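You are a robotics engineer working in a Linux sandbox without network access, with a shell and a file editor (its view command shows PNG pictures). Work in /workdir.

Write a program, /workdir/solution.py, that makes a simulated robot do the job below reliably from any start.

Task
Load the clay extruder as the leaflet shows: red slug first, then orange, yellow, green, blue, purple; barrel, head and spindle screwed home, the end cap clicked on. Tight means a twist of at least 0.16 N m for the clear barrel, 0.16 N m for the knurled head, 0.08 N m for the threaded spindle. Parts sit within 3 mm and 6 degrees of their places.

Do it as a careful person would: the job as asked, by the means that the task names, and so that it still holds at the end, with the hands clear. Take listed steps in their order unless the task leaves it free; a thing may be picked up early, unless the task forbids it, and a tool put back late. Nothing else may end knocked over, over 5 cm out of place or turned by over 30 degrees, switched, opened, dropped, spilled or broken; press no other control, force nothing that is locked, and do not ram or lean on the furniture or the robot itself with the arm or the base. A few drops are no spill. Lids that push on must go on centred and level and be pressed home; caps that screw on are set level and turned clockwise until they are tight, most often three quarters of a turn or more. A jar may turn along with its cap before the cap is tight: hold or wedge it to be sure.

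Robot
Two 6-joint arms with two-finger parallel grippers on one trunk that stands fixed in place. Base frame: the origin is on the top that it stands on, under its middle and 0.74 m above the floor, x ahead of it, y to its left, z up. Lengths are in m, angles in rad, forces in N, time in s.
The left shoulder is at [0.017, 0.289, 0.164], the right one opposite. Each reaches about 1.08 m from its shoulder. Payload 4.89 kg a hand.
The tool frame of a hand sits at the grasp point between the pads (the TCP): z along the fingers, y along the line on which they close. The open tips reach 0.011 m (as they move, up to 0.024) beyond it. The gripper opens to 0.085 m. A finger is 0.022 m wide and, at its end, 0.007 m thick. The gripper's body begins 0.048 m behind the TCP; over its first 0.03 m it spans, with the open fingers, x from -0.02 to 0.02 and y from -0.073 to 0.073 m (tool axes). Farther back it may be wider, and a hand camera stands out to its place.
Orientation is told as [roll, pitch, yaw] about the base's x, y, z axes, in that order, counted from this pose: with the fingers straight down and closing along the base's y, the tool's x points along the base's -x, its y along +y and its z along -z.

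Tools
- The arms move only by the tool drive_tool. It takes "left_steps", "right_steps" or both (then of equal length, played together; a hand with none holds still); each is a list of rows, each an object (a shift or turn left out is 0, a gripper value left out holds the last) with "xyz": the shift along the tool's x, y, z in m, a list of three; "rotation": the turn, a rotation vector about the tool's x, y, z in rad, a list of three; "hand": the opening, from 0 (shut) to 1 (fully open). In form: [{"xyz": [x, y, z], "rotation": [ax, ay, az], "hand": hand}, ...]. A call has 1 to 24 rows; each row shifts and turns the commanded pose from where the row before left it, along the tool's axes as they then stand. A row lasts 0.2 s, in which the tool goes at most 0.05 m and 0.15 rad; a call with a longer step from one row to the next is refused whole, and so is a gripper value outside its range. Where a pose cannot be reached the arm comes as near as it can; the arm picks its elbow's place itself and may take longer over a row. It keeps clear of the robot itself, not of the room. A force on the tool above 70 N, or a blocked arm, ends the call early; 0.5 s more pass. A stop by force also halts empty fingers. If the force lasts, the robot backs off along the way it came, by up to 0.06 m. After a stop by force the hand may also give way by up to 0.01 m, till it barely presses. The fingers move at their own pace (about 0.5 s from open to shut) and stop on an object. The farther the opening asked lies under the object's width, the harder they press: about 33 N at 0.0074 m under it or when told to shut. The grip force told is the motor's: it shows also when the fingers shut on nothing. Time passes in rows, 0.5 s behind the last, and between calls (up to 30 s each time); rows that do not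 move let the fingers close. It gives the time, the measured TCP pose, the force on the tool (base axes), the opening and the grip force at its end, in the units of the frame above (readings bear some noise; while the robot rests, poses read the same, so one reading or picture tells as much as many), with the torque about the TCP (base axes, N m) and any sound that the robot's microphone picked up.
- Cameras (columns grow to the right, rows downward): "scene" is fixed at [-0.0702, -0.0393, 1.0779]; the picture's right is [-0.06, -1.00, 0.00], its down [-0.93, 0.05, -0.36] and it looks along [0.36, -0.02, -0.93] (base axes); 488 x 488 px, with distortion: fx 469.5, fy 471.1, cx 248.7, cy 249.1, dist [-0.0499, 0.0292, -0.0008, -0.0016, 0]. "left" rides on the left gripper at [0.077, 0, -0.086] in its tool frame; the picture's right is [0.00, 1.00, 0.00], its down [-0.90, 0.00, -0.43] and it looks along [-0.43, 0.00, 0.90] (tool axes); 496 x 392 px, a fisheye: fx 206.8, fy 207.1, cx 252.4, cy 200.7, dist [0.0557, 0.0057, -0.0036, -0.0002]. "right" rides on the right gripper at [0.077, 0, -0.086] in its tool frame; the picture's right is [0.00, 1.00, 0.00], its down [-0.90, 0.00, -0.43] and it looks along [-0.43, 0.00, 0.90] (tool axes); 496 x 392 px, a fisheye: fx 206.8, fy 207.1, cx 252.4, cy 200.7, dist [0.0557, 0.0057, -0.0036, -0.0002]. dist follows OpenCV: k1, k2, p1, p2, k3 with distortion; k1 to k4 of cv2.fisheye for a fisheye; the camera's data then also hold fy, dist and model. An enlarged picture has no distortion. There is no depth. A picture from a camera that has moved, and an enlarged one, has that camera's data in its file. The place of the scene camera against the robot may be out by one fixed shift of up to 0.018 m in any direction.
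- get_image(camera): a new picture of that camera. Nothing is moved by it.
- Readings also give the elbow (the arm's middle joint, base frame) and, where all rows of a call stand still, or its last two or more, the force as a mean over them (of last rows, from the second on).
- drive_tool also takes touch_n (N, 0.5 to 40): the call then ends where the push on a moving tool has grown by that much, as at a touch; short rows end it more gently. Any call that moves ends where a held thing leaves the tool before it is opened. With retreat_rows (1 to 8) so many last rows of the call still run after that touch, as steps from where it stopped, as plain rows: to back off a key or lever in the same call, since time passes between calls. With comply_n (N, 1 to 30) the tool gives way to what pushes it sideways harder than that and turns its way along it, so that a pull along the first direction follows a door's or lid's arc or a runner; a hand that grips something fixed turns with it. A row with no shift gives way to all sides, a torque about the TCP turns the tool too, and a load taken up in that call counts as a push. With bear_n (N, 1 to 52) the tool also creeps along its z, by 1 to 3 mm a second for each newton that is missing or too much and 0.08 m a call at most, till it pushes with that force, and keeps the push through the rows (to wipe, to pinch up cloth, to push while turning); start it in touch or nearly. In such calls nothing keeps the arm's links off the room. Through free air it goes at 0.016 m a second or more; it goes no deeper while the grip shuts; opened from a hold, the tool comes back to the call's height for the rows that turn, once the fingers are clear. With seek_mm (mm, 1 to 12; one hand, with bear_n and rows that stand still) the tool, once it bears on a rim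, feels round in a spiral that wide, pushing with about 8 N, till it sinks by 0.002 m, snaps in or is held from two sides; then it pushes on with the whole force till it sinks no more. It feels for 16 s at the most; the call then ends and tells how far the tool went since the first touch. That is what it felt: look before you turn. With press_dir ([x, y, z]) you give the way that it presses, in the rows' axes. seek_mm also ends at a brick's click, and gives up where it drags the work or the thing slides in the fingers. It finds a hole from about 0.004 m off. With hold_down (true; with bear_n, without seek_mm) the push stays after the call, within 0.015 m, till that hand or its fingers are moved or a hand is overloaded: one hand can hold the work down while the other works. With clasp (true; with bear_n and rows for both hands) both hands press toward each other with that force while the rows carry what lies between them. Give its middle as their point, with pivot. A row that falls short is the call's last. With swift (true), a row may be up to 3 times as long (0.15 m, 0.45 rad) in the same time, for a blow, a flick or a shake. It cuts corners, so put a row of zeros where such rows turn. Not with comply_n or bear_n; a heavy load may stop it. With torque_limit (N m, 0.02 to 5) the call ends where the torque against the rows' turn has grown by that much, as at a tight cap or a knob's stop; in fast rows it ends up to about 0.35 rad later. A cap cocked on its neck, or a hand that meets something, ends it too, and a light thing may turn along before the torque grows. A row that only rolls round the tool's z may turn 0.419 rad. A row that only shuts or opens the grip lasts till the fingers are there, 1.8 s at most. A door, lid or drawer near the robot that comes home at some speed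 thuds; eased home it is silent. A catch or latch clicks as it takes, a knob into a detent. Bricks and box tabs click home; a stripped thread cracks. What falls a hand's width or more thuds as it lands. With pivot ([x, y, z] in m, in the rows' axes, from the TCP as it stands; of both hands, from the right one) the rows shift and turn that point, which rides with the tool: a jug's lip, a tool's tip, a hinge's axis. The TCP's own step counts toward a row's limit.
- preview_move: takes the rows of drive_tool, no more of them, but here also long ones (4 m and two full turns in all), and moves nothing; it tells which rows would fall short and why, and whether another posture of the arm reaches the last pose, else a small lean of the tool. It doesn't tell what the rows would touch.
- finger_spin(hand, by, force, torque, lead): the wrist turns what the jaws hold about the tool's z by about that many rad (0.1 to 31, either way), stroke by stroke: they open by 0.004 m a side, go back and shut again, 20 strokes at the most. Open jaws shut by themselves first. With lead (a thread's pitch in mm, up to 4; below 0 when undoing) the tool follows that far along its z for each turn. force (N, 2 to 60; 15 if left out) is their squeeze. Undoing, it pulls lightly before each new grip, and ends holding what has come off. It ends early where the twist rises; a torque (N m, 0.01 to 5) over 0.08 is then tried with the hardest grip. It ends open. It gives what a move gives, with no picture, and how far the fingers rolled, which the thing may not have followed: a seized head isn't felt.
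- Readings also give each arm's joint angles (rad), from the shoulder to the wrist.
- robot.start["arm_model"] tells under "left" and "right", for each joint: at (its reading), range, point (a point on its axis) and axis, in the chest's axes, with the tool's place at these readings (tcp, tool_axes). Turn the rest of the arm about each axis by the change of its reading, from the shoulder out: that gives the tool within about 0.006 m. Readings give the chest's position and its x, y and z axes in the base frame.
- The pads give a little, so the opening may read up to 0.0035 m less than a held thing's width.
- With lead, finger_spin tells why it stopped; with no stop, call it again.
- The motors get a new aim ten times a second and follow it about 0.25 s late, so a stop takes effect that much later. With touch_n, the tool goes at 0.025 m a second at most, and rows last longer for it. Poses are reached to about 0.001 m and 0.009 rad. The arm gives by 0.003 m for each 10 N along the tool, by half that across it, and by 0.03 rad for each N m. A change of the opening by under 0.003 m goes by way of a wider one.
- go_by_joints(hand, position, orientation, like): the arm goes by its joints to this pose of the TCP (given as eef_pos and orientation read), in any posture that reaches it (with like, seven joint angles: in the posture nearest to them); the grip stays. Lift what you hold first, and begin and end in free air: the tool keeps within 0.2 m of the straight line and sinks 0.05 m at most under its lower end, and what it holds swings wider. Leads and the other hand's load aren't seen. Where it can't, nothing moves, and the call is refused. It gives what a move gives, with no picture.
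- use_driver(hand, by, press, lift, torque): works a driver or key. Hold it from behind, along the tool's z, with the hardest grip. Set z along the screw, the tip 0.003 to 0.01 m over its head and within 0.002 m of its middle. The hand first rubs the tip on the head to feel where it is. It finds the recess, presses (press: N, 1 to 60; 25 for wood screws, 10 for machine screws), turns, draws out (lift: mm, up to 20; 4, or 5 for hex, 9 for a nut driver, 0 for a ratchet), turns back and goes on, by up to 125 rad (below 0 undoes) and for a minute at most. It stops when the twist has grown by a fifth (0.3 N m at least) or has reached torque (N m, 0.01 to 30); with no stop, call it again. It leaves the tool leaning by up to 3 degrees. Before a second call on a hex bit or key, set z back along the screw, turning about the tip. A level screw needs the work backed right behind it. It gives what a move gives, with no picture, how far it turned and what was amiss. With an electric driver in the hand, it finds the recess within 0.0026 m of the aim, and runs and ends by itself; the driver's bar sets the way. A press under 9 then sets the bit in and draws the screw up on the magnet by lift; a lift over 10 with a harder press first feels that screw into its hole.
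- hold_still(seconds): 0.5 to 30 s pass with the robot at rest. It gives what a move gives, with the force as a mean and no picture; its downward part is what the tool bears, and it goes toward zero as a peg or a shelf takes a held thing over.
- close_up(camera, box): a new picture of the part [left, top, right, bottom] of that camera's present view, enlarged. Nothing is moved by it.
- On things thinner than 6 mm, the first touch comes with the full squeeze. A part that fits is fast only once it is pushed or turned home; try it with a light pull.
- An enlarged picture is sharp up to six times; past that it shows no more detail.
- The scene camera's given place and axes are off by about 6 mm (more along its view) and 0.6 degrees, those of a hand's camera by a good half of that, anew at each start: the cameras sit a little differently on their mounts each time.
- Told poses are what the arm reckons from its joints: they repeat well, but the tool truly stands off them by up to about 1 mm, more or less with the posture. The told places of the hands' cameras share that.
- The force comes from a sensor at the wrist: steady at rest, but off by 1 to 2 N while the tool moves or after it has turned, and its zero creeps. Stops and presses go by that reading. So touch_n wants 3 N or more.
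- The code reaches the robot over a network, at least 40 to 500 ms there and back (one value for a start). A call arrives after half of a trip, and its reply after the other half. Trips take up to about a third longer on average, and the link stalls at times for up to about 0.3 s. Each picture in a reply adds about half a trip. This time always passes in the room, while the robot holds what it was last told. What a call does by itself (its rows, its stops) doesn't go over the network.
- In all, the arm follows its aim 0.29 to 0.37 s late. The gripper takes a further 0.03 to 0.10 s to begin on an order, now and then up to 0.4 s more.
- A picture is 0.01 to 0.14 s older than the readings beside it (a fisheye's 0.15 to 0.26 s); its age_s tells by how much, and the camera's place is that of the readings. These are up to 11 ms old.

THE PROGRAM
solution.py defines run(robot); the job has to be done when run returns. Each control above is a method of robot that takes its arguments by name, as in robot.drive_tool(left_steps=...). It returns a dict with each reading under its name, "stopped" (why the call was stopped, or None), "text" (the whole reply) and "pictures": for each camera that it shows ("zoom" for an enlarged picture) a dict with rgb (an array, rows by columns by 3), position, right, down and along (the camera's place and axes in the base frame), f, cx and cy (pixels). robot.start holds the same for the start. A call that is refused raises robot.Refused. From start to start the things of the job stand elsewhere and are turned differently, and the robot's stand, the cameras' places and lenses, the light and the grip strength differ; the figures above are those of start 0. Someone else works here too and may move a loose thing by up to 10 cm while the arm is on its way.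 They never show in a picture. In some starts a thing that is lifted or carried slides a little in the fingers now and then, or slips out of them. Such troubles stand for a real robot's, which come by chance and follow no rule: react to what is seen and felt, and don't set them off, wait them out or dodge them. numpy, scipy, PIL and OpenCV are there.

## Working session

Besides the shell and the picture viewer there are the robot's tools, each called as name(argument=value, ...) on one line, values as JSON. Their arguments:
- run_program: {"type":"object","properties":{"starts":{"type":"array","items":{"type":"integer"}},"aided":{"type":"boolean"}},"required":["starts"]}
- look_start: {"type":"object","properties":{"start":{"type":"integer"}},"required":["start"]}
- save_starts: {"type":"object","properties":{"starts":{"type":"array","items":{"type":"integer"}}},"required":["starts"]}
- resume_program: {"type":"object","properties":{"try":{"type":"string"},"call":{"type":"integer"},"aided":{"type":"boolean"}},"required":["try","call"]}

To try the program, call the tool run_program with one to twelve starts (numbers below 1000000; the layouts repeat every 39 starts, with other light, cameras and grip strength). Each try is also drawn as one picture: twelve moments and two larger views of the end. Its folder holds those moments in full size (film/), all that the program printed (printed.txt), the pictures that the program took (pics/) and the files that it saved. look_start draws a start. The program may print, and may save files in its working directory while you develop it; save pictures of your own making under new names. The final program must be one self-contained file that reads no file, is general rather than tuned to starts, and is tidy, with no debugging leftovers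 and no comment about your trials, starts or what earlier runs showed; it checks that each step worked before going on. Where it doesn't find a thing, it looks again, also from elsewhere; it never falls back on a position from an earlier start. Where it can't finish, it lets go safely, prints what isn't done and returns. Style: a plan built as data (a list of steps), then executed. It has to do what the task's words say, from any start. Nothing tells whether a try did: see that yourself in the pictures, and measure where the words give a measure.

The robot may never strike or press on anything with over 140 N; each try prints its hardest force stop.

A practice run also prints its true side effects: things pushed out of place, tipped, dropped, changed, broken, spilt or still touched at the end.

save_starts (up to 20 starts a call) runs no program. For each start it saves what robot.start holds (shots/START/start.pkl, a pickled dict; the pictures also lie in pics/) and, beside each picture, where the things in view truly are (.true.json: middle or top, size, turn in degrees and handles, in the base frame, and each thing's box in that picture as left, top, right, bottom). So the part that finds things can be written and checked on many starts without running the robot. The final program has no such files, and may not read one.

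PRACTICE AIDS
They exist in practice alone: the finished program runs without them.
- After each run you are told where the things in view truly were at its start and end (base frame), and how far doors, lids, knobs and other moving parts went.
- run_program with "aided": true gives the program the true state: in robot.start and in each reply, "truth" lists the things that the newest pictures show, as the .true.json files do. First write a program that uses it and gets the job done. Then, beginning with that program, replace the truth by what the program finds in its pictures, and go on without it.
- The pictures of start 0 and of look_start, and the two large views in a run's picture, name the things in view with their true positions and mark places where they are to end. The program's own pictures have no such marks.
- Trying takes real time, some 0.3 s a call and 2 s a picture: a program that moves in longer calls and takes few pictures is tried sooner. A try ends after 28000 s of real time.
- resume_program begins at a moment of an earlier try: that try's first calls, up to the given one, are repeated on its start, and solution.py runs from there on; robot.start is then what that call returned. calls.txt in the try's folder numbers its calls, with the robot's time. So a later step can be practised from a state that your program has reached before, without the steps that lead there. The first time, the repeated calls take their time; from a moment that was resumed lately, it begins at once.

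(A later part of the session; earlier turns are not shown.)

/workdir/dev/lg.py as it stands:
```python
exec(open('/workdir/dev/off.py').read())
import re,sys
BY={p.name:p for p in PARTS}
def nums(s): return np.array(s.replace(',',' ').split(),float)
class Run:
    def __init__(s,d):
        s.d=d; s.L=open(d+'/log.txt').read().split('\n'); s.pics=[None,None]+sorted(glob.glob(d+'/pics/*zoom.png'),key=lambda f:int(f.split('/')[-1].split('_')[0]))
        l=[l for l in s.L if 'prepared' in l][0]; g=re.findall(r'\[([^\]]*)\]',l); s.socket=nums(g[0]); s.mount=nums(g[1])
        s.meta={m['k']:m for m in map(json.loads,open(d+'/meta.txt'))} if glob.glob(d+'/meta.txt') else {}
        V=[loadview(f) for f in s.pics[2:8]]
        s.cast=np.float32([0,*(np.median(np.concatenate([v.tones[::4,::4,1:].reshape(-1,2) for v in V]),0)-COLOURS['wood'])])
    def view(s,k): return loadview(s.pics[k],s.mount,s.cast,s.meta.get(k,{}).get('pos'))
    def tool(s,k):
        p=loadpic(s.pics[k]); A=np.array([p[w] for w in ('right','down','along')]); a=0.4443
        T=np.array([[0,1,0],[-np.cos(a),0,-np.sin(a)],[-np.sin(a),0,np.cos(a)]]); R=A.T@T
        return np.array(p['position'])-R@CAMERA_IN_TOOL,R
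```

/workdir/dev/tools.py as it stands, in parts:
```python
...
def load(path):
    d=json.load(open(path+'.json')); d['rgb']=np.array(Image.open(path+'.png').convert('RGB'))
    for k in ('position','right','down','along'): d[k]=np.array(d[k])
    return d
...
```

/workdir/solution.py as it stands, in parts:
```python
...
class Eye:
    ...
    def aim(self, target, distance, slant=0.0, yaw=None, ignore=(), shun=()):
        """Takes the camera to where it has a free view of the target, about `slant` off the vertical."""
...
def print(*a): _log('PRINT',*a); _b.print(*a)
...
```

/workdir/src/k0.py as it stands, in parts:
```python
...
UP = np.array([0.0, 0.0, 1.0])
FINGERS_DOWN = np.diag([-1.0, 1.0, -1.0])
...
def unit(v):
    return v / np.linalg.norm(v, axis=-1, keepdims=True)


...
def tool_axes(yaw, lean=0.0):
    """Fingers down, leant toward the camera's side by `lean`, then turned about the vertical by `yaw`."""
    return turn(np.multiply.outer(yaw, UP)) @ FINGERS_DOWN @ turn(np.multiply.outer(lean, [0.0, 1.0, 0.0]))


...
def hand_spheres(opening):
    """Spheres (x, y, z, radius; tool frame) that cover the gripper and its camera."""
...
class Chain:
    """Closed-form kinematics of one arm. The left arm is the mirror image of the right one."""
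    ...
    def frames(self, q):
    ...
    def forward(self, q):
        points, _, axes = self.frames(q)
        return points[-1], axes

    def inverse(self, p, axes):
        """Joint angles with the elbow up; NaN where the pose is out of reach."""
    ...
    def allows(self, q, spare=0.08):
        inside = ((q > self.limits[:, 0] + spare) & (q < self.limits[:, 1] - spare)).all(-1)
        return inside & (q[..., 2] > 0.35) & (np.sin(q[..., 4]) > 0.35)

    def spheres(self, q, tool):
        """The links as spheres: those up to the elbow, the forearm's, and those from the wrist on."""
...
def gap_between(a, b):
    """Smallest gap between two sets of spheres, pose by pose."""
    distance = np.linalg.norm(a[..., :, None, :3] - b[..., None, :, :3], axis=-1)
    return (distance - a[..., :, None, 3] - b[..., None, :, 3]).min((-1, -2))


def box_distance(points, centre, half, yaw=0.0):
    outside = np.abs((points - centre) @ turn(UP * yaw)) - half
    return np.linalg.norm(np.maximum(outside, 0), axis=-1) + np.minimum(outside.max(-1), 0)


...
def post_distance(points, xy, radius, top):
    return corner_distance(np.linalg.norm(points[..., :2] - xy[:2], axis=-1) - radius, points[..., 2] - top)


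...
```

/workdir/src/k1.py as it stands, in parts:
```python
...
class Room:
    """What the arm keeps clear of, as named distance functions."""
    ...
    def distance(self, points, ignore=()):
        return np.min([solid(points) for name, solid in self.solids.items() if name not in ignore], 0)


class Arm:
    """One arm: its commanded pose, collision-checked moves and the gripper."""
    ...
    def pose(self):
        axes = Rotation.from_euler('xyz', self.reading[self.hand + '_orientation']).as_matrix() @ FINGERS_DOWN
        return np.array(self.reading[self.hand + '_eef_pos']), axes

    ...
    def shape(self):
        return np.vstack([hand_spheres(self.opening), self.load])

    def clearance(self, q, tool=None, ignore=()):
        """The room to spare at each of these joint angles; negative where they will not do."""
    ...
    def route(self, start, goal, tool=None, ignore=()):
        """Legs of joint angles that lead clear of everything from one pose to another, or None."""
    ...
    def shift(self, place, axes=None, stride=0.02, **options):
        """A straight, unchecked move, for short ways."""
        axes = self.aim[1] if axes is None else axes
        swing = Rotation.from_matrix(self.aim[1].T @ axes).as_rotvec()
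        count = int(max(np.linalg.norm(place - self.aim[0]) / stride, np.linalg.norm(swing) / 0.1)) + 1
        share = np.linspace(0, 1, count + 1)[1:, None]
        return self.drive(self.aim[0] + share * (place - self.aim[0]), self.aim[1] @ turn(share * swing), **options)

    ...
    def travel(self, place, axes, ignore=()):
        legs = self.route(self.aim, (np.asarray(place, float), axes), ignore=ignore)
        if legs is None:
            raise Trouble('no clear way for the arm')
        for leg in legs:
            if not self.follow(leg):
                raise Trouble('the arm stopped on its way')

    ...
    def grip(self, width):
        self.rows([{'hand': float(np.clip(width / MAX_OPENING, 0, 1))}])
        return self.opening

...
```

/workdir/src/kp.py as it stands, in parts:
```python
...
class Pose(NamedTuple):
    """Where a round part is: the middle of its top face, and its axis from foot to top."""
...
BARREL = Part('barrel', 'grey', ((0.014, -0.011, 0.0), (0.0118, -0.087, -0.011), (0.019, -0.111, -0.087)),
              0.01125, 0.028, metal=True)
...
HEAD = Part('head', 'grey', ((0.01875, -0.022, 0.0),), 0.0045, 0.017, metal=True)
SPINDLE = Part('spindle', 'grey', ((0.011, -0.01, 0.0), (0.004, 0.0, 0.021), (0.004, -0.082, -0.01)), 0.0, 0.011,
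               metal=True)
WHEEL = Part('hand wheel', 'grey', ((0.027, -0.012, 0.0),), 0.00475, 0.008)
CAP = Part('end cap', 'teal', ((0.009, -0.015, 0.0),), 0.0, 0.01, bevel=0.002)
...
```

```bash
cd /workdir; grep -v "examine\|glance" runs/033_start40/log.txt | sed -n '6,40p' | cut -c1-420; echo; grep -n -B3 -A3 "PRINT" runs/033_start80/log.txt | cut -c1-380 | tail -12; grep -h DROPPED runs/033_*/log.txt | sed 's/.*DROPPED//' | sed "s/{'name.*'centre'/ /; s/'size'.*'tilt'/tilt/" | cut -c1-130
```

```text
 244.3   picked head call 124 square True held [ 0.0006 -0.      0.0066] lean 0.000 op 0.0371 F [0.9, 0.1, -0.6]
 260.8    MOVED knurled head [0.202, 0.084, 0.011] -> [0.445, -0.422, 0.011] 180
 260.8 DROPPED head [ 0.44 -0.46  0.  ] lean 1.1 {'name': 'knurled head', 'centre': [0.445, -0.422, 0.011], 'size': [0.039, 0.037, 0.022], 'yaw': -12.0, 'tilt': 180, 'foot_top_z': [0.0, 0.022]}
 298.6   picked end cap call 159 square True held [-0.0005 -0.      0.0134] lean -0.005 op 0.018 F [-0.5, 0.0, 0.0]
 314.9    MOVED teal end cap [0.081, 0.098, 0.008] -> [0.363, -0.326, 0.009] 87
 314.9 DROPPED end cap [ 0.36 -0.36  0.  ] lean 1.1 {'name': 'teal end cap', 'centre': [0.363, -0.326, 0.009], 'size': [0.018, 0.018, 0.015], 'yaw': 172.0, 'tilt': 87, 'foot_top_z': [0.0, 0.018]}
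 368.9   picked die call 202 square True held [ 0.0004 -0.      0.0178] lean 0.000 op 0.0215 F [0.2, 0.1, -0.8]
 389.9    MOVED brass die [0.364, 0.114, 0.006] -> [0.353, -0.438, 0.006] 0
 389.9 DROPPED die [ 0.34 -0.46  0.  ] lean 1.6 {'name': 'brass die', 'centre': [0.353, -0.438, 0.006], 'size': [0.022, 0.022, 0.011], 'yaw': 141.0, 'tilt': 0, 'foot_top_z': [0.0, 0.011]}
 422.0   picked hand wheel call 235 square True held [0.0003 0.     0.0129] lean -0.004 op 0.0528 F [-0.1, -0.2, -0.7]
 436.3    call 240 drive_tool [ 0.5225 -0.3502  0.087 ] F [39.9, -19.6, -37.2] op 0.0745 hardest press of base, trunk or arm so far: 222 N | stopped in row 1 : the force on the tool passed its limit at 110 N (the readings are from after the stop); the commanded pose is now the measured one
 440.6 PRINT hand wheel the arm stopped on its way
 446.1    MOVED hand wheel [0.422, -0.172, 0.006] -> [0.461, -0.375, 0.006] 0
 446.1    MOVED threaded spindle [0.331, -0.24, 0.058] -> [0.5, -0.203, 0.052] 56
 446.1    MOVED extruder leaflet [0.572, -0.043, 0.133] -> [0.59, -0.041, 0.133] 0
 446.1    MOVED drilled pine block [0.331, -0.24, 0.018] -> [0.467, -0.201, 0.031] 56
 460.3   picked seal ring call 256 square True held [-0.0001 -0.      0.0172] lean 0.000 op 0.0281 F [0.3, -0.3, -0.9]
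 482.7    MOVED seal ring [0.377, -0.01, 0.004] -> [0.474, -0.335, 0.014] 90
 482.7 DROPPED seal ring [ 0.44 -0.32  0.  ] lean 1.6 {'name': 'seal ring', 'centre': [0.474, -0.335, 0.014], 'size': [0.029, 0.028, 0.008], 'yaw': 150.0, 'tilt': 90, 'foot_top_z': [-0.006, 0.034]}
 604.3   picked piston call 343 square True held [-0.0001 -0.      0.0187] lean 0.005 op 0.0215 F [-0.3, 0.0, 0.0]
 618.3    MOVED white piston [0.377, 0.228, 0.008] -> [0.409, 0.103, 0.008] 180
 618.3 DROPPED piston [0.34 0.14 0.  ] lean -1.3 {'name': 'white piston', 'centre': [0.409, 0.103, 0.008], 'size': [0.022, 0.022, 0.016], 'yaw': -49.0, 'tilt': 180, 'foot_top_z': [0.0, 0.016]}

28- 340.6   examine hand wheel pic 49 q 0.81 [ 0.465  -0.384   0.0113] err [ 0.  -0.1 -0.7] tilt 0/0 z [0.0, 0.012]
29- 344.7    MOVED hand wheel [0.465, -0.384, 0.006] -> [0.453, -0.329, 0.006] 0
30- 344.7   glance hand wheel pic 50 q 0.04 moved [ 3.8 -2.8 -0. ] before err [ 12. -55.   0.] tilt 0/0 z [0.0, 0.012] | after err [ 14.8 -58.8   0. ] 
31: 344.7 PRINT hand wheel the hand wheel is no longer where it was
32- 357.8   examine seal ring pic 52 q 0.78 [ 0.1225 -0.0428  0.0088] err [-0.5  0.2  0.8] tilt 0/0 z [0.0, 0.008]
33- 367.9   glance seal ring pic 53 q 0.83 moved [ 0.4 -0.4 -0.1] before err [-0.5  0.2  0. ] tilt 0/0 z [0.0, 0.008] | after err [0.  0.1 0.1] tilt 0
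34- 377.7   picked seal ring call 217 square True held [ 0.0005 -0.      0.0184] lean -0.004 op 0.0283 F [-0.4, 0.1, -0.4]
35- 385.6    call 220 drive_tool [0.4051 0.1302 0.1593] F [4.9, 0.4, -3.5] op 0.0283 the right forearm leant on something, up to 40 N | stopped in row 1 : the arm was blocked (forearm on something outside); the commanded pose is now the measured one
36: 385.6 PRINT seal ring the arm stopped on its way
37- 398.5    call 226 drive_tool [0.4007 0.1407 0.0266] F [-0.4, -0.1, 0.6] op 0.0283 stopped in row 15 : TOUCH; 
38- 398.5   lowered call 226 face-rests 0.2 xy [0.5 0.5]
39- 401.5   set down call 228 [0.4004 0.1402 0.0766]
 head [ 0.44 -0.46  0.  ] lean 1.1  : [0.445, -0.422, 0.011], tilt: 180, 'foot_top_z': [0.0, 0.022]}
 end cap [ 0.36 -0.36  0.  ] lean 1.1  : [0.363, -0.326, 0.009], tilt: 87, 'foot_top_z': [0.0, 0.018]}
 die [ 0.34 -0.46  0.  ] lean 1.6  : [0.353, -0.438, 0.006], tilt: 0, 'foot_top_z': [0.0, 0.011]}
 seal ring [ 0.44 -0.32  0.  ] lean 1.6  : [0.474, -0.335, 0.014], tilt: 90, 'foot_top_z': [-0.006, 0.034]}
 piston [0.34 0.14 0.  ] lean -1.3  : [0.409, 0.103, 0.008], tilt: 180, 'foot_top_z': [0.0, 0.016]}
 end cap [ 0.44 -0.46  0.  ] lean -1.3  : [0.5, -0.597, 0.008], tilt: 180, 'foot_top_z': [0.0, 0.015]}
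 die [ 0.42 -0.46  0.  ] lean 1.1  : [0.392, -0.475, 0.006], tilt: 0, 'foot_top_z': [0.0, 0.011]}
 hand wheel [ 0.44 -0.38  0.  ] lean -1.1  : [0.481, -0.33, 0.006], tilt: 0, 'foot_top_z': [0.0, 0.012]}
 seal ring [0.44 0.18 0.  ] lean 1.4  : [0.277, 0.272, 0.014], tilt: 90, 'foot_top_z': [-0.006, 0.034]}
 piston [ 0.32 -0.42  0.  ] lean 1.4  : [0.245, -0.41, 0.011], tilt: 90, 'foot_top_z': [-0.001, 0.023]}
 head [ 0.32 -0.46  0.  ] lean -1.3  : [0.344, -0.427, 0.011], tilt: 180, 'foot_top_z': [0.0, 0.022]}
 end cap [ 0.44 -0.1   0.  ] lean -1.1  : [0.392, -0.086, 0.008], tilt: 180, 'foot_top_z': [0.0, 0.015]}
 die [0.22 0.2  0.  ] lean 1.1  : [0.161, 0.204, 0.006], tilt: 180, 'foot_top_z': [0.0, 0.011]}
 hand wheel [ 0.12 -0.16  0.  ] lean 1.4  : [0.108, -0.308, 0.026], tilt: 90, 'foot_top_z': [0.0, 0.051]}
 head [ 0.36 -0.46  0.  ] lean 1.4  : [0.448, -0.481, 0.011], tilt: 0, 'foot_top_z': [0.0, 0.022]}
 end cap [0.22 0.16 0.  ] lean 1.6  : [0.36, 0.231, 0.008], tilt: 180, 'foot_top_z': [0.0, 0.015]}
 die [0.24 0.18 0.  ] lean -1.1  : [0.233, 0.194, 0.006], tilt: 0, 'foot_top_z': [0.0, 0.011]}
 piston [ 0.34 -0.46  0.  ] lean 1.6  : [0.375, -0.459, 0.008], tilt: 180, 'foot_top_z': [0.0, 0.016]}
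 head [ 0.44 -0.46  0.  ] lean -1.1  : [0.418, -0.496, 0.011], tilt: 180, 'foot_top_z': [0.0, 0.022]}
 die [0.34 0.16 0.  ] lean 1.1  : [0.457, 0.156, 0.006], tilt: 180, 'foot_top_z': [0.0, 0.011]}
 hand wheel [ 0.44 -0.4   0.  ] lean 1.1  : [0.642, -0.48, 0.026], tilt: 90, 'foot_top_z': [-0.008, 0.059]}
 seal ring [ 0.44 -0.4   0.  ] lean 1.4  : [0.464, -0.377, 0.004], tilt: 0, 'foot_top_z': [0.0, 0.008]}
 piston [0.32 0.14 0.  ] lean -1.1  : [0.347, 0.199, 0.008], tilt: 180, 'foot_top_z': [0.0, 0.016]}
 head [ 0.44 -0.46  0.  ] lean -1.1  : [0.416, -0.498, 0.011], tilt: 180, 'foot_top_z': [0.0, 0.022]}
 end cap [ 0.44 -0.38  0.  ] lean -1.3  : [0.233, -0.615, 0.008], tilt: 0, 'foot_top_z': [0.0, 0.015]}
 die [0.28 0.18 0.  ] lean 1.1  : [0.271, 0.196, 0.006], tilt: 0, 'foot_top_z': [0.0, 0.011]}
 hand wheel [ 0.4  -0.36  0.  ] lean 1.6  : [0.397, -0.352, 0.026], tilt: 90, 'foot_top_z': [-0.011, 0.062]}
 seal ring [ 0.34 -0.44  0.  ] lean -1.3  : [0.312, -0.487, 0.004], tilt: 180, 'foot_top_z': [0.0, 0.008]}
 piston [0.34 0.24 0.  ] lean -1.3  : [0.385, 0.317, 0.008], tilt: 180, 'foot_top_z': [0.0, 0.016]}
```

```bash
cd /workdir && awk '$1>=233 && $1<=243' runs/033_start40/calls.txt; awk '$1>=215 && $1<=222' runs/033_start80/calls.txt; cat src/k0.py > solution.py; cat >> solution.py <<'E'
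def run(robot):
    np.set_printoptions(precision=3,suppress=True)
    s=robot.start; print(s['text'][:900])
    import pickle
    st=pickle.load(open('/workdir/shots/1/start.pkl','rb')) if 'arm_model' not in s else s
    c=Chain('right',st); A=Rotation.from_euler('xyz', s['right_orientation']).as_matrix() @ FINGERS_DOWN
    print(c.inverse(np.array(s['right_eef_pos']),A), c.limits, A)
E
ls shots | head -3
```

```text
233 418.7 s drive_tool
234 420.3 s drive_tool
235 422.0 s drive_tool
236 427.6 s drive_tool
237 430.7 s drive_tool
238 431.8 s drive_tool
239 435.7 s hold_still
240 436.3 s drive_tool
241 440.6 s drive_tool
242 441.6 s drive_tool
243 445.0 s drive_tool
215 374.0 s drive_tool
216 375.8 s drive_tool
217 377.7 s drive_tool
218 380.2 s drive_tool
219 384.4 s drive_tool
220 385.6 s drive_tool
221 386.6 s drive_tool
222 388.8 s drive_tool
0
1
10
```

resume_program(try="033_start40", call=239, aided=true)

```text
start 40: the program ran to its end; ended at 436 s after 0 calls; force stops 1, the hardest at 634 N; side effects: spindle block tipped; picture: runs/034_start40/film.png
truly, at the start (base frame, m): brass die middle [0.364, 0.114, 0.006], turned 26.0 degrees; seal ring middle [0.377, -0.01, 0.004], turned 129.0 degrees; red clay slug middle [0.152, -0.298, 0.009], turned 87.0 degrees; orange clay slug middle [0.253, -0.436, 0.006], turned 64.0 degrees; yellow clay slug middle [0.125, -0.152, 0.006], turned 129.0 degrees; green clay slug middle [0.518, -0.289, 0.006], turned 54.0 degrees; blue clay slug middle [0.145, -0.089, 0.006], turned -102.0 degrees; purple clay slug middle [0.396, -0.076, 0.006], turned 83.0 degrees; white piston middle [0.377, 0.228, 0.008], turned 106.0 degrees; hand wheel middle [0.422, -0.172, 0.006], turned -80.0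 degrees; clear barrel middle [0.034, -0.129, 0.056], turned -43.0 degrees; knurled head middle [0.202, 0.084, 0.011], turned 71.0 degrees; threaded spindle middle [0.331, -0.24, 0.058], turned -105.0 degrees; teal end cap middle [0.081, 0.098, 0.008], turned -154.0 degrees; extruder leaflet middle [0.572, -0.043, 0.133], turned -91.0 degrees; drilled pine block middle [0.331, -0.24, 0.018], turned -105.0 degrees
truly, at the end (base frame, m): brass die middle [0.353, -0.438, 0.006], turned 141.0 degrees; seal ring middle [0.377, -0.01, 0.004], turned 129.0 degrees; red clay slug middle [0.152, -0.298, 0.009], turned 87.0 degrees; orange clay slug middle [0.253, -0.436, 0.006], turned 64.0 degrees; yellow clay slug middle [0.125, -0.152, 0.006], turned 129.0 degrees; green clay slug middle [0.518, -0.289, 0.006], turned 54.0 degrees; blue clay slug middle [0.145, -0.089, 0.006], turned -102.0 degrees; purple clay slug middle [0.396, -0.076, 0.006], turned 83.0 degrees; white piston middle [0.377, 0.228, 0.008], turned 106.0 degrees; hand wheel middle [0.461, -0.375, 0.006], turned 31.0 degrees; clear barrel middle [0.034, -0.129, 0.056], turned -43.0 degrees; knurled head middle [0.445, -0.422, 0.011], turned -12.0 degrees; threaded spindle middle [0.488, -0.203, 0.058], turned -129.0 degrees; teal end cap middle [0.363, -0.326, 0.009], turned 172.0 degrees; drilled pine block middle [0.46, -0.201, 0.03], turned -90.0 degrees; extruder leaflet middle [0.576, -0.042, 0.133], turned -90.0 degrees
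t: 435.7
left_eef_pos: [-0.3057, 0.7402, 0.3937]
left_orientation: [0.002, 0.003, 2.698]
left_wrist_force: [-0.4, -2.2, -4.1]
left_mean force: [-0.34, -2.15, -3.99]
left_torque: [0.21, -0.13, -0.01]
left_opening: 0.0853
left_grip_force: 0.0
left_joint angles: [-2.7, -0.049, 0.0, 1.499, 1.445, 1.573, -0.003]
left_elbow: [0.082, 0.4169, 0.5891]
right_eef_pos: [0.5383, -0.368, 0.156]
right_orientation: [-1.278, 1.088, 0.585]
right_wrist_force: [56.4, -22.5, -16.0]
right_mean force: [18.48, 3.67, -32.95]
right_torque: [-1.61, -1.92, -1.5]
right_opening: 0.0748
right_grip_force: 0.2
right_joint angles: [0.33, 0.473, 0.0, 2.199, 2.625, 3.007, -1.058]
right_elbow: [0.2409, -0.3511, 0.5419]
the right forearm leant on something, up to 295 N
chest position: [0.0002, -0.0, 0.1642]
chest axes: [[1.0, 0.0, 0.0], [0.0, 1.0, 0.0], [0.0, 0.0, 1.0]]
hardest press of base, trunk or arm so far: 222 N
stops
[[ 0.33   0.473  2.2    2.628  3.007 -1.06 ]] [[-2.967  2.967]
 [-1.658  1.955]
 [ 0.035  2.862]
 [-1.152  4.765]
 [-2.967  2.967]
 [-3.054  3.054]] [[-0.387 -0.866  0.316]
 [-0.256 -0.228 -0.939]
 [ 0.886 -0.444 -0.134]]
```

resume_program(try="033_start40", call=238, aided=true)

```text
start 40: the program ran to its end; ended at 432 s after 0 calls; force stops 0; side effects: none; picture: runs/035_start40/film.png
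truly, at the start (base frame, m): brass die middle [0.364, 0.114, 0.006], turned 26.0 degrees; seal ring middle [0.377, -0.01, 0.004], turned 129.0 degrees; red clay slug middle [0.152, -0.298, 0.009], turned 87.0 degrees; orange clay slug middle [0.253, -0.436, 0.006], turned 64.0 degrees; yellow clay slug middle [0.125, -0.152, 0.006], turned 129.0 degrees; green clay slug middle [0.518, -0.289, 0.006], turned 54.0 degrees; blue clay slug middle [0.145, -0.089, 0.006], turned -102.0 degrees; purple clay slug middle [0.396, -0.076, 0.006], turned 83.0 degrees; white piston middle [0.377, 0.228, 0.008], turned 106.0 degrees; hand wheel middle [0.422, -0.172, 0.006], turned -80.0 degrees; clear barrel middle [0.034, -0.129, 0.056], turned -43.0 degrees; knurled head middle [0.202, 0.084, 0.011], turned 71.0 degrees; threaded spindle middle [0.331, -0.24, 0.058], turned -105.0 degrees; teal end cap middle [0.081, 0.098, 0.008], turned -154.0 degrees; extruder leaflet middle [0.572, -0.043, 0.133], turned -91.0 degrees; drilled pine block middle [0.331, -0.24, 0.018], turned -105.0 degrees
truly, at the end (base frame, m): brass die middle [0.353, -0.438, 0.006], turned 141.0 degrees; seal ring middle [0.377, -0.01, 0.004], turned 129.0 degrees; red clay slug middle [0.152, -0.298, 0.009], turned 87.0 degrees; orange clay slug middle [0.253, -0.436, 0.006], turned 64.0 degrees; yellow clay slug middle [0.125, -0.152, 0.006], turned 129.0 degrees; green clay slug middle [0.518, -0.289, 0.006], turned 54.0 degrees; blue clay slug middle [0.145, -0.089, 0.006], turned -102.0 degrees; purple clay slug middle [0.396, -0.076, 0.006], turned 83.0 degrees; white piston middle [0.377, 0.228, 0.008], turned 106.0 degrees; hand wheel middle [0.461, -0.375, 0.006], turned 31.0 degrees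; clear barrel middle [0.034, -0.129, 0.056], turned -43.0 degrees; knurled head middle [0.445, -0.422, 0.011], turned -12.0 degrees; threaded spindle middle [0.331, -0.24, 0.058], turned -105.0 degrees; teal end cap middle [0.363, -0.326, 0.009], turned 172.0 degrees; drilled pine block middle [0.331, -0.24, 0.018], turned -105.0 degrees; white glazed tile middle [0.219, -0.271, 0.003], turned -94.0 degrees
t: 431.8
left_eef_pos: [-0.3057, 0.7402, 0.3937]
left_orientation: [0.002, 0.003, 2.698]
left_wrist_force: [-0.8, -2.0, -4.4]
left_mean force: [-0.24, -2.23, -4.09]
left_torque: [0.18, -0.18, -0.01]
left_opening: 0.0853
left_grip_force: 0.0
left_joint angles: [-2.7, -0.049, 0.0, 1.499, 1.447, 1.573, -0.003]
left_elbow: [0.082, 0.4169, 0.5891]
right_eef_pos: [0.435, -0.3108, 0.0925]
right_orientation: [-0.04, 1.114, 2.047]
right_wrist_force: [3.1, 2.5, -27.2]
right_mean force: [5.45, 2.92, -11.24]
right_torque: [-1.22, -2.69, 0.01]
right_opening: 0.0792
right_grip_force: 0.2
right_joint angles: [0.497, 0.347, 0.0, 2.45, 2.845, 2.684, -1.604]
right_elbow: [0.1839, -0.3451, 0.5639]
right joints allow a turn about the tool's z of: [2.094, 0.0]
chest position: [0.0002, -0.0, 0.1642]
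chest axes: [[1.0, 0.0, 0.0], [0.0, 1.0, 0.0], [0.0, 0.0, 1.0]]
[[ 0.498  0.348  2.451  2.845  2.685 -1.602]] [[-2.967  2.967]
 [-1.658  1.955]
 [ 0.035  2.862]
 [-1.152  4.765]
 [-2.967  2.967]
 [-3.054  3.054]] [[ 0.202 -0.872  0.447]
 [-0.392 -0.49  -0.779]
 [ 0.897 -0.018 -0.441]]
```

resume_program(try="033_start80", call=219, aided=true)

```text
start 80: the program ran to its end; ended at 384 s after 0 calls; force stops 0; side effects: extruder seal is still touched; picture: runs/036_start80/film.png
truly, at the start (base frame, m): brass die middle [0.419, -0.149, 0.006], turned -123.0 degrees; seal ring middle [0.123, -0.043, 0.004], turned -18.0 degrees; red clay slug middle [0.469, -0.07, 0.006], turned -161.0 degrees; orange clay slug middle [0.129, 0.058, 0.006], turned 50.0 degrees; yellow clay slug middle [0.414, 0.001, 0.006], turned -69.0 degrees; green clay slug middle [0.377, -0.339, 0.006], turned -155.0 degrees; blue clay slug middle [0.326, 0.014, 0.006], turned 132.0 degrees; purple clay slug middle [0.321, -0.257, 0.012], turned 16.0 degrees; white piston middle [0.342, 0.218, 0.008], turned -140.0 degrees; hand wheel middle [0.465, -0.384, 0.006], turned -108.0 degrees; clear barrel middle [0.251, 0.05, 0.056], turned 38.0 degrees; knurled head middle [0.407, 0.071, 0.011], turned -49.0 degrees; threaded spindle middle [0.423, -0.237, 0.058], turned -79.0 degrees; teal end cap middle [0.147, 0.115, 0.008], turned -179.0 degrees; extruder leaflet middle [0.615, -0.108, 0.133], turned -88.0 degrees; drilled pine block middle [0.423, -0.237, 0.018], turned -79.0 degrees
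truly, at the end (base frame, m): brass die middle [0.233, 0.194, 0.006], turned 127.0 degrees; seal ring middle [0.424, 0.14, 0.179], turned -77.0 degrees; red clay slug middle [0.469, -0.07, 0.006], turned -161.0 degrees; orange clay slug middle [0.129, 0.058, 0.006], turned 50.0 degrees; yellow clay slug middle [0.414, 0.001, 0.006], turned -69.0 degrees; green clay slug middle [0.377, -0.339, 0.006], turned -155.0 degrees; blue clay slug middle [0.326, 0.014, 0.006], turned 132.0 degrees; purple clay slug middle [0.321, -0.257, 0.012], turned 16.0 degrees; white piston middle [0.342, 0.218, 0.008], turned -140.0 degrees; hand wheel middle [0.453, -0.329, 0.006], turned -113.0 degrees; clear barrel middle [0.251, 0.05, 0.056], turned 38.0 degrees; knurled head middle [0.448, -0.481, 0.011], turned 137.0 degrees; threaded spindle middle [0.423, -0.237, 0.058], turned -79.0 degrees; teal end cap middle [0.36, 0.231, 0.008], turned -7.0 degrees; gear cover middle [0.28, 0.33, 0.013], turned -90.0 degrees; extruder leaflet middle [0.615, -0.108, 0.133], turned -88.0 degrees
t: 384.4
left_eef_pos: [-0.3055, 0.7421, 0.3942]
left_orientation: [0.002, 0.0, 2.7]
left_wrist_force: [3.2, -2.6, 1.7]
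left_torque: [0.42, 0.46, 0.07]
left_opening: 0.0852
left_grip_force: 0.1
left_joint angles: [-2.697, -0.049, 0.0, 1.497, 1.449, 1.573, 0.003]
left_elbow: [0.082, 0.4171, 0.589]
right_eef_pos: [0.4055, 0.1299, 0.1858]
right_orientation: [0.0, -1.3, 0.517]
right_wrist_force: [3.8, 0.1, -3.3]
right_torque: [0.19, -0.29, 0.15]
right_opening: 0.0283
right_grip_force: 28.8
right_joint angles: [0.956, 0.614, 0.0, 2.098, 3.985, 1.991, 0.126]
right_elbow: [0.1952, -0.2161, 0.512]
right joints allow a turn about the tool's z of: [2.793, -3.142]
chest position: [0.0002, -0.0, 0.1641]
chest axes: [[1.0, 0.0, 0.0], [0.0, 1.0, 0.0], [0.0, 0.0, 1.0]]
[[0.956 0.614 2.098 3.986 1.993 0.125]] [[-2.967  2.967]
 [-1.658  1.955]
 [ 0.035  2.862]
 [-1.152  4.765]
 [-2.967  2.967]
 [-3.054  3.054]] [[-0.233 -0.494  0.838]
 [-0.132  0.869  0.476]
 [-0.964  0.    -0.267]]
```

```bash
cd /workdir; cat dev/mock.py | head -40; head -12 runs/033_start80/log.txt | cut -c1-520; cat > tmp/t.py <<'E'
exec(open('/workdir/dev/lg.py').read())
import pickle
st=pickle.load(open('/workdir/shots/1/start.pkl','rb'))
c=Chain('right',st)
q=np.array([[0.956,0.614,2.098,3.986,1.993,0.125]])
P,A=c.forward(q)
for dz in (0,-0.0265):
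    q2=c.inverse(P[0]+dz*UP,A[0]); pts=c.frames(q2)[0][:,0]; print(pts.round(3))
    root,fore,end=c.spheres(q2,hand_spheres(0.028))
    for name,S in (('root',root[0]),('fore',fore[0]),('end',end[0])):
        print(dz,name,'barrel',(BARREL.distance(Pose(np.array([0.251,0.05,0.111]),UP),S[:,:3])-S[:,3]).min().round(4),'table',(S[:,2]-S[:,3]).min().round(3))
q=np.array([[0.498,0.348,2.451,2.845,2.685,-1.602]])
for op in (0.053,0.08):
    root,fore,end=c.spheres(q,hand_spheres(op))
    S=end[0]; d=SPINDLE.distance(Pose(np.array([0.331,-0.24,0.088]),UP),S[:,:3])-S[:,3]; print(op,d.min().round(4),d.argmin(),S[d.argmin()],'fore gap',gap_between(end[:,13:],fore))
E
python3 tmp/t.py
```

```text
import pickle, json, glob, numpy as np
from scipy.spatial.transform import Rotation as Rot_
np.set_printoptions(precision=3,suppress=True,linewidth=200)
def truth_of(n):
    T={}
    for f in glob.glob(f'/workdir/shots/{n}/pics/*.true.json'):
        for t in json.load(open(f))['things']: T[t['name']]=t
    for f in glob.glob(f'/workdir/runs/*_start{n}/truth.json'):
        for k,t in json.load(open(f)).items(): T.setdefault(k,t)
    return T
class Mock:
    class Refused(Exception): pass
    def __init__(s,n):
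        s.start=pickle.load(open(f'/workdir/shots/{n}/start.pkl','rb')); s.start['truth']=list(truth_of(n).values()); s.t=0
        F=np.diag([-1.,1,-1]); s.F=F
        s.p={h:np.array(s.start[h+'_eef_pos']) for h in ('left','right')}; s.R={h:Rot_.from_euler('xyz',s.start[h+'_orientation']).as_matrix()@F for h in ('left','right')}; s.o={h:0.085 for h in s.p}
    def rep(s):
        d=dict(stopped=None,text='',t=round(s.t,1),pictures={})
        for h in s.p: d.update({h+'_eef_pos':s.p[h].tolist(),h+'_orientation':Rot_.from_matrix(s.R[h]@s.F).as_euler('xyz').tolist(),h+'_opening':s.o[h],h+'_wrist_force':[0,0,0]})
        return d
    def drive_tool(s,**k):
        for h in s.p:
            rows=k.get(h+'_steps',[]); assert len(rows)<=24
            for r in rows:
                x=np.array(r.get('xyz',[0,0,0])); w=np.array(r.get('rotation',[0,0,0])); assert np.linalg.norm(x)<=0.05 and np.linalg.norm(w)<=0.15,(x,w)
                s.p[h]=s.p[h]+s.R[h]@x; s.R[h]=s.R[h]@Rot_.from_rotvec(w).as_matrix(); s.t+=0.2
                if 'hand' in r: s.o[h]=r['hand']*0.085
        s.t+=0.8
        return s.rep()
    def hold_still(s,seconds): s.t+=seconds; return s.rep()
    def cam(s,h):
        a=0.4443; A=np.array([[0,1,0],[-np.cos(a),0,-np.sin(a)],[-np.sin(a),0,np.cos(a)]])@s.R[h].T
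        return dict(s.start['pictures'][h],position=s.p[h]+s.R[h]@[0.077,0,-0.086],right=A[0],down=A[1],along=A[2])
    def get_image(s,camera): return dict(pictures={camera:s.cam(camera)})
    def close_up(s,camera,box):
        assert box[0]>=0 and box[1]>=0 and box[2]<=496 and box[3]<=392,box
        return dict(pictures={'zoom':dict(s.cam(camera),rgb=np.zeros((496,496,3),np.uint8))})
  15.6 DONE park call 7 cpu 1
  71.3 prepared [ 0.3101 -0.0997  0.062 ] [-0.0007  0.0021  0.0008 -0.0002 -0.0005 -0.0004] {'piston': [0.34, 0.22], 'head': [0.41, 0.07], 'blue slug': [0.32, 0.01], 'barrel': [0.25, 0.05], 'green slug': [0.38, -0.34], 'purple slug': [0.32, -0.26], 'end cap': [0.15, 0.12], 'die': [0.42, -0.15], 'hand wheel': [0.46, -0.38], 'spindle': [0.51, -0.02], 'red slug': [0.47, -0.07], 'seal ring': [0.12, -0.04], 'orange slug': [0.13, 0.06], 'yellow slug': [0.41, 0.0]}
  71.3 DONE explore call 44 cpu 31
 103.0   examine barrel pic 15 q 0.85 [0.2512 0.05   0.1126] err [0.  0.6 1.1] tilt 0/0 z [0.0, 0.111]
 103.0 DONE find the barrel call 50 cpu 32
 111.1   examine spindle pic 17 q 0.22 [ 0.5291 -0.004   0.0208] err [ 76.  228.1 -35.6] tilt 92/0 z [0.006, 0.109]
 166.4   examine spindle pic 26 q 0.72 [ 0.4235 -0.2364  0.0873] err [ 0.4  0.4 -1.2] tilt 0/0 z [0.006, 0.109]
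 166.4 DONE find the spindle call 86 cpu 44
 175.0   examine head pic 28 q 0.85 [0.4072 0.0711 0.022 ] err [0.2 0.3 0. ] tilt 1/0 z [0.0, 0.022]
 179.1   glance head pic 29 q 0.89 moved [ 0.1  0.1 -0.1] before err [0.2 0.1 0. ] tilt 0/0 z [0.0, 0.022] | after err [ 0.1 -0.   0.1] til
 189.9   picked head call 103 square True held [ 0.0001 -0.      0.0055] lean -0.005 op 0.038 F [0.7, -0.3, -0.9]
 209.2    MOVED knurled head [0.407, 0.071, 0.011] -> [0.448, -0.481, 0.011] 0
[[ 0.196 -0.216  0.511]
 [ 0.29  -0.083  0.155]
 [ 0.186 -0.009  0.155]
 [ 0.203  0.014  0.251]
 [ 0.406  0.13   0.186]]
0 root barrel 0.3698 table -0.061
0 fore barrel 0.0898 table 0.113
0 end barrel 0.0234 table 0.092
[[ 0.209 -0.198  0.494]
 [ 0.29  -0.083  0.129]
 [ 0.186 -0.009  0.129]
 [ 0.203  0.014  0.224]
 [ 0.406  0.13   0.16 ]]
-0.0265 root barrel 0.3541 table -0.061
-0.0265 fore barrel 0.0835 table 0.087
-0.0265 end barrel 0.0175 table 0.065
0.053 0.0168 23 [ 0.355 -0.268  0.129  0.022] fore gap [0.023]
0.08 0.0168 23 [ 0.355 -0.268  0.129  0.022] fore gap [0.023]
```

View /workdir/runs/036_start80/film.png

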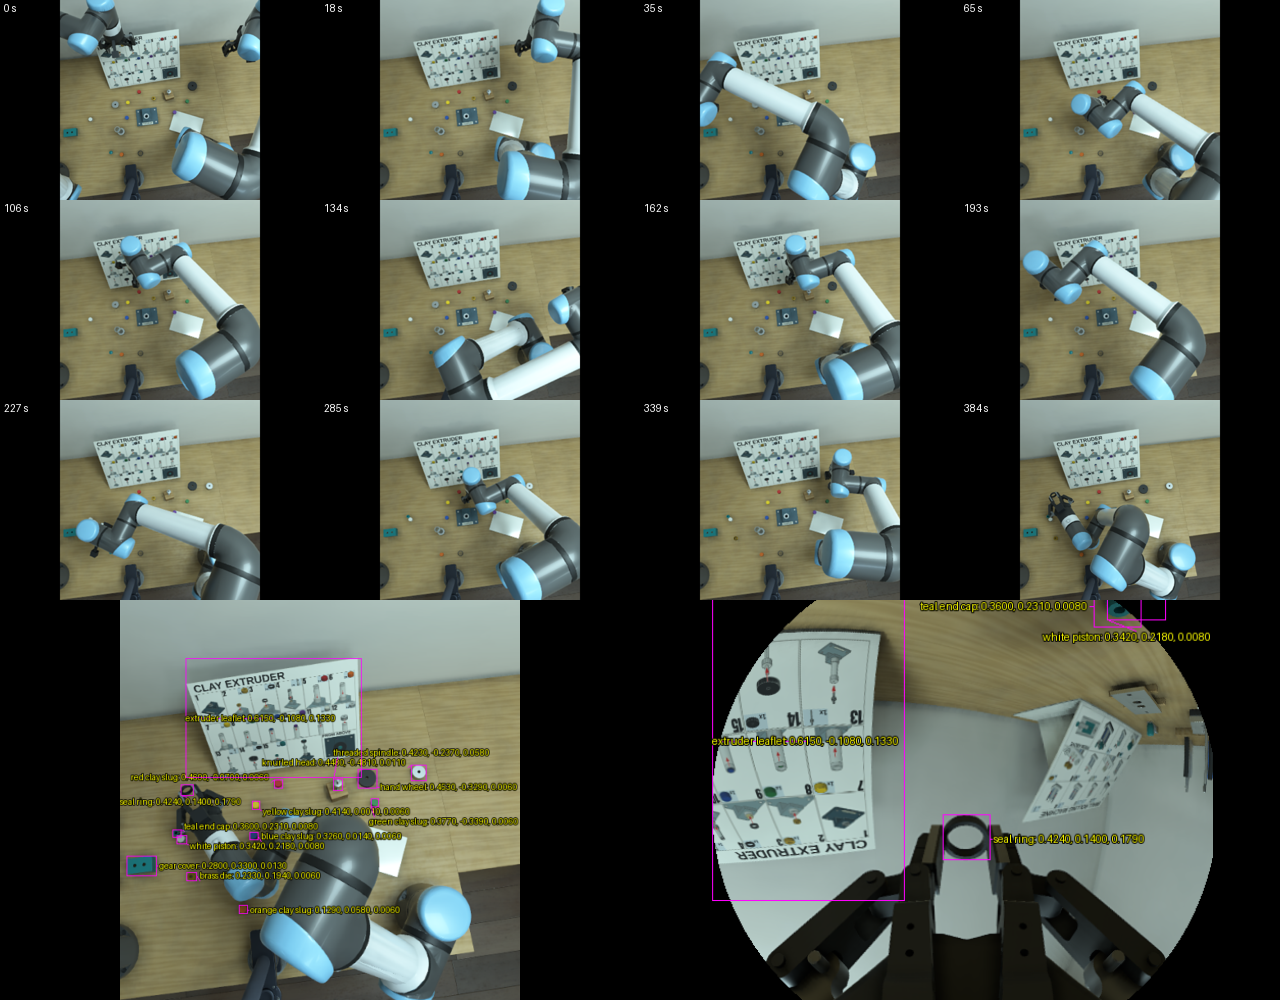

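```bash
cd /workdir && cat src/k0.py src/kp.py src/k1.py > solution.py; cat >> solution.py <<'E'
def run(robot):
    import pickle
    np.set_printoptions(precision=3,suppress=True)
    robot.start.setdefault('arm_model',pickle.load(open('/workdir/shots/1/start.pkl','rb'))['arm_model'])
    arm=Arm(robot,'right',Room()); c=arm.chain; socket=np.array([0.31,-0.1,0.062]); A=arm.aim[1]; P0=arm.aim[0].copy()
    def geo():
        pts,across,_=c.frames(c.inverse(*arm.pose)); ac=across[0]; ah=np.cross(ac,UP); d=socket-pts[1,0]
        return np.array([d@ah,d@ac,d[2]]),pts[1,0],ah,ac
    for want in (None,(0,0),(0,-0.04),(0,-0.075),(0.04,0),(-0.04,0),(0,0.04)):
        if want:
            for _ in range(3):
                g,w,ah,ac=geo(); arm.shift(arm.aim[0]+(g[0]-want[0])*ah+(g[1]-want[1])*ac,stride=0.01)
        for k in range(30):
            ok=arm.shift(arm.aim[0]-0.002*UP)
            t=arm.reading['text']
            if not ok or 'leant' in t or geo()[0][2]>-0.036: break
        print(want,geo()[0],arm.pose[0],[l for l in t.split('\n') if 'leant' in l or 'stopped' in l])
        arm.aim=arm.pose; arm.shift(np.r_[arm.aim[0][:2],P0[2]+0.01],A,stride=0.01)
E
```

```text
(no output)
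```

resume_program(try="033_start80", call=219, aided=true)

```text
start 80: the program ran to its end; ended at 561 s after 168 calls; force stops 0; side effects: extruder seal is still touched; picture: runs/037_start80/film.png
truly, at the start (base frame, m): brass die middle [0.419, -0.149, 0.006], turned -123.0 degrees; seal ring middle [0.123, -0.043, 0.004], turned -18.0 degrees; red clay slug middle [0.469, -0.07, 0.006], turned -161.0 degrees; orange clay slug middle [0.129, 0.058, 0.006], turned 50.0 degrees; yellow clay slug middle [0.414, 0.001, 0.006], turned -69.0 degrees; green clay slug middle [0.377, -0.339, 0.006], turned -155.0 degrees; blue clay slug middle [0.326, 0.014, 0.006], turned 132.0 degrees; purple clay slug middle [0.321, -0.257, 0.012], turned 16.0 degrees; white piston middle [0.342, 0.218, 0.008], turned -140.0 degrees; hand wheel middle [0.465, -0.384, 0.006], turned -108.0 degrees; clear barrel middle [0.251, 0.05, 0.056], turned 38.0 degrees; knurled head middle [0.407, 0.071, 0.011], turned -49.0 degrees; threaded spindle middle [0.423, -0.237, 0.058], turned -79.0 degrees; teal end cap middle [0.147, 0.115, 0.008], turned -179.0 degrees; extruder leaflet middle [0.615, -0.108, 0.133], turned -88.0 degrees; drilled pine block middle [0.423, -0.237, 0.018], turned -79.0 degrees
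truly, at the end (base frame, m): brass die middle [0.233, 0.194, 0.006], turned 127.0 degrees; seal ring middle [0.488, 0.106, 0.189], turned -78.0 degrees; red clay slug middle [0.469, -0.07, 0.006], turned -161.0 degrees; orange clay slug middle [0.129, 0.058, 0.006], turned 50.0 degrees; yellow clay slug middle [0.414, 0.001, 0.006], turned -69.0 degrees; white piston middle [0.342, 0.218, 0.008], turned -140.0 degrees; hand wheel middle [0.453, -0.329, 0.006], turned -113.0 degrees; clear barrel middle [0.251, 0.05, 0.056], turned 38.0 degrees; knurled head middle [0.448, -0.481, 0.011], turned 137.0 degrees; threaded spindle middle [0.423, -0.237, 0.058], turned -79.0 degrees; teal end cap middle [0.36, 0.231, 0.008], turned -7.0 degrees; extruder leaflet middle [0.615, -0.108, 0.133], turned -88.0 degrees; gear cover middle [0.28, 0.33, 0.013], turned -90.0 degrees; drilled pine block middle [0.423, -0.237, 0.018], turned -79.0 degrees; side plate middle [0.42, 0.47, 0.015], turned -90.0 degrees; pine rest middle [0.42, 0.47, 0.006], turned -90.0 degrees
None [-0.002 -0.027 -0.067] [0.404 0.13  0.159] ['the right forearm leant on something, up to 11 N']
(0, 0) [-0.001 -0.001 -0.068] [0.431 0.118 0.161] ['the right forearm leant on something, up to 17 N']
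(0, -0.04) [ 0.    -0.041 -0.061] [0.388 0.132 0.154] ['the right forearm leant on something, up to 13 N']
(0, -0.075) [-0.    -0.076 -0.045] [0.348 0.14  0.137] []
(0.04, 0) [ 0.04  -0.    -0.064] [0.407 0.085 0.159] ['the right forearm leant on something, up to 50 N']
(-0.04, 0) [-0.04  -0.001 -0.06 ] [0.456 0.149 0.154] ['the right forearm leant on something, up to 5 N']
(0, 0.04) [ 0.001  0.04  -0.063] [0.469 0.095 0.157] ['the right forearm leant on something, up to 11 N']
```

```bash
cd /workdir
cat > dev/probe.py <<'E'
def run(robot):
    import pickle,json
    np.set_printoptions(precision=3,suppress=True)
    robot.start.setdefault('arm_model',pickle.load(open('/workdir/shots/1/start.pkl','rb'))['arm_model'])
    room=Room(); arm=Arm(robot,'right',room); c=arm.chain; S=np.array([0.31,-0.1,0.0]); rng=np.random.default_rng(1)
    stack=[(BARREL,0.163),(HEAD,0.175),(SPINDLE,0.244),(WHEEL,0.256),(CAP,0.271)]
    dist=lambda p: np.min([part.distance(Pose(S+h*UP,UP),p) for part,h in stack],0)
    room.solids['stack']=lambda p: dist(p)-0.022
    room.solids['stand']=lambda p: box_distance(p,S+[0.01,0,0],[0.07,0.07,0.07])-0.02
    room.solids['block']=lambda p: post_distance(p,np.array([0.423,-0.237]),0.06,0.06)
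    room.solids['leaflet']=lambda p: np.maximum(0.5-p[...,0],p[...,2]-0.31)
    room.solids['left']=lambda p: 0.25-p[...,1]
    room.solids['low']=lambda p: p[...,2]-0.03
    arm.grip(0.04); arm.shift(arm.aim[0]+0.05*UP)
    def spheres(q): return np.concatenate(c.spheres(q,arm.shape())[1:],1)
    N=60000; P=S+rng.uniform([-0.3,-0.35,0.06],[0.2,0.3,0.3],(N,3)); A=tool_axes(rng.uniform(-3.1,3.1,N),rng.uniform(-0.7,0.7,N)*(rng.random(N)<0.6))
    q=c.inverse(P,A); ok=c.allows(q,0.2)&(np.sin(q[:,4])>0.6); P,A,q=P[ok],A[ok],q[ok]
    sp=spheres(q); g=dist(sp[...,:3])-sp[...,3]; near=g.argmin(1); gap=g.min(1)
    ok=(gap>0.036)&(gap<0.045); P,A,q,near=P[ok],A[ok],q[ok],near[ok]
    ok=arm.clearance(q)>0.0; P,A,q,near=P[ok],A[ok],q[ok],near[ok]
    print(np.bincount(near)); out=[]; nh=len(hand_spheres(0.04))
    for want in list(range(7,24))*4+[24+i for i in (9,10,21,22,nh-5,nh-4,nh-3,nh-2,nh-1)]*3:
        for i in rng.permutation(np.flatnonzero(near==want))[:10]:
            if arm.route(arm.aim,(P[i],A[i])): break
        else: continue
        try: arm.travel(P[i],A[i])
        except Trouble as e: print('travel',e,arm.reading['text'][-300:]); continue
        ctr=spheres(q[i])[0,want,:3]; way=-unit(np.array([dist(ctr+1e-4*e)-dist(ctr-1e-4*e) for e in np.eye(3)]))
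        arm.shift(arm.aim[0]+0.006*way); hit=''
        f0=np.array(arm.reading['right_wrist_force'])
        for k in range(28):
            ok=arm.shift(arm.aim[0]+0.002*way)
            hit=' '.join(l for l in arm.reading['text'].split('\n') if 'leant' in l or 'stopped' in l)
            if np.linalg.norm(arm.reading['right_wrist_force']-f0)>4: hit+=' FORCE'
            if hit or not ok: break
        out.append(dict(want=want,hit=hit,ok=bool(ok),q=c.inverse(*arm.pose)[0].tolist())); json.dump(out,open('probe.json','w'))
        arm.shift(P[i],A[i],stride=0.012)
E
cat src/k0.py src/kp.py src/k1.py dev/probe.py > solution.py; tail -2 runs/032_start80/calls.txt
```

```text
536 1014.2 s hold_still
537 1014.4 s close_up
```

resume_program(try="032_start80", call=537, aided=true)

```text
start 80: the program ran to its end; ended at 3217 s after 1859 calls; force stops 0; side effects: none; picture: runs/038_start80/film.png
truly, at the start (base frame, m): brass die middle [0.419, -0.149, 0.006], turned -123.0 degrees; seal ring middle [0.123, -0.043, 0.004], turned -18.0 degrees; red clay slug middle [0.469, -0.07, 0.006], turned -161.0 degrees; orange clay slug middle [0.129, 0.058, 0.006], turned 50.0 degrees; yellow clay slug middle [0.414, 0.001, 0.006], turned -69.0 degrees; green clay slug middle [0.377, -0.339, 0.006], turned -155.0 degrees; blue clay slug middle [0.326, 0.014, 0.006], turned 132.0 degrees; purple clay slug middle [0.321, -0.257, 0.012], turned 16.0 degrees; white piston middle [0.342, 0.218, 0.008], turned -140.0 degrees; hand wheel middle [0.465, -0.384, 0.006], turned -108.0 degrees; clear barrel middle [0.251, 0.05, 0.056], turned 38.0 degrees; knurled head middle [0.407, 0.071, 0.011], turned -49.0 degrees; threaded spindle middle [0.423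, -0.237, 0.058], turned -79.0 degrees; teal end cap middle [0.147, 0.115, 0.008], turned -179.0 degrees; extruder leaflet middle [0.615, -0.108, 0.133], turned -88.0 degrees; drilled pine block middle [0.423, -0.237, 0.018], turned -79.0 degrees
truly, at the end (base frame, m): brass die middle [0.31, -0.1, 0.065], turned -108.0 degrees; seal ring middle [0.31, -0.1, 0.066], turned -32.0 degrees; red clay slug middle [0.31, -0.1, 0.076], turned -162.0 degrees; orange clay slug middle [0.311, -0.1, 0.088], turned 12.0 degrees; yellow clay slug middle [0.31, -0.099, 0.1], turned -58.0 degrees; green clay slug middle [0.31, -0.101, 0.112], turned -111.0 degrees; blue clay slug middle [0.31, -0.1, 0.124], turned 114.0 degrees; purple clay slug middle [0.311, -0.1, 0.136], turned 38.0 degrees; white piston middle [0.31, -0.1, 0.15], turned -157.0 degrees; hand wheel middle [0.311, -0.1, 0.25], turned -51.0 degrees; clear barrel middle [0.31, -0.1, 0.108], turned 23.0 degrees; knurled head middle [0.31, -0.1, 0.164], turned -64.0 degrees; threaded spindle middle [0.31, -0.1, 0.213], turned -46.0 degrees; teal end cap middle [0.31, -0.1, 0.265], turned 153.0 degrees; white glazed tile middle [0.247, -0.315, 0.003], turned -114.0 degrees; drilled pine block middle [0.423, -0.237, 0.018], turned -79.0 degrees
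[  0   0   0   0   0   0   0   0   4   8   0 186  42  32   6   0  16   1
   0   4   5   9  17  26  23   1  27  10  12   6   7  15  38  60  86  24
   0  12   7   9   4   6  20  58  62  87   2  36  16   4 222]
travel the arm stopped on its way 04
right_grip_force: 0.1
right_joint angles: [0.279, -0.347, 0.0, 1.948, 1.607, 1.578, -1.187]
right_elbow: [-0.081, -0.4531, 0.564]
right joints allow a turn about the tool's z of: [4.189, -1.745]
chest position: [0.0002, -0.0, 0.1641]
chest axes: [[1.0, 0.0, 0.0], [0.0, 1.0, 0.0], [0.0, 0.0, 1.0]]
```

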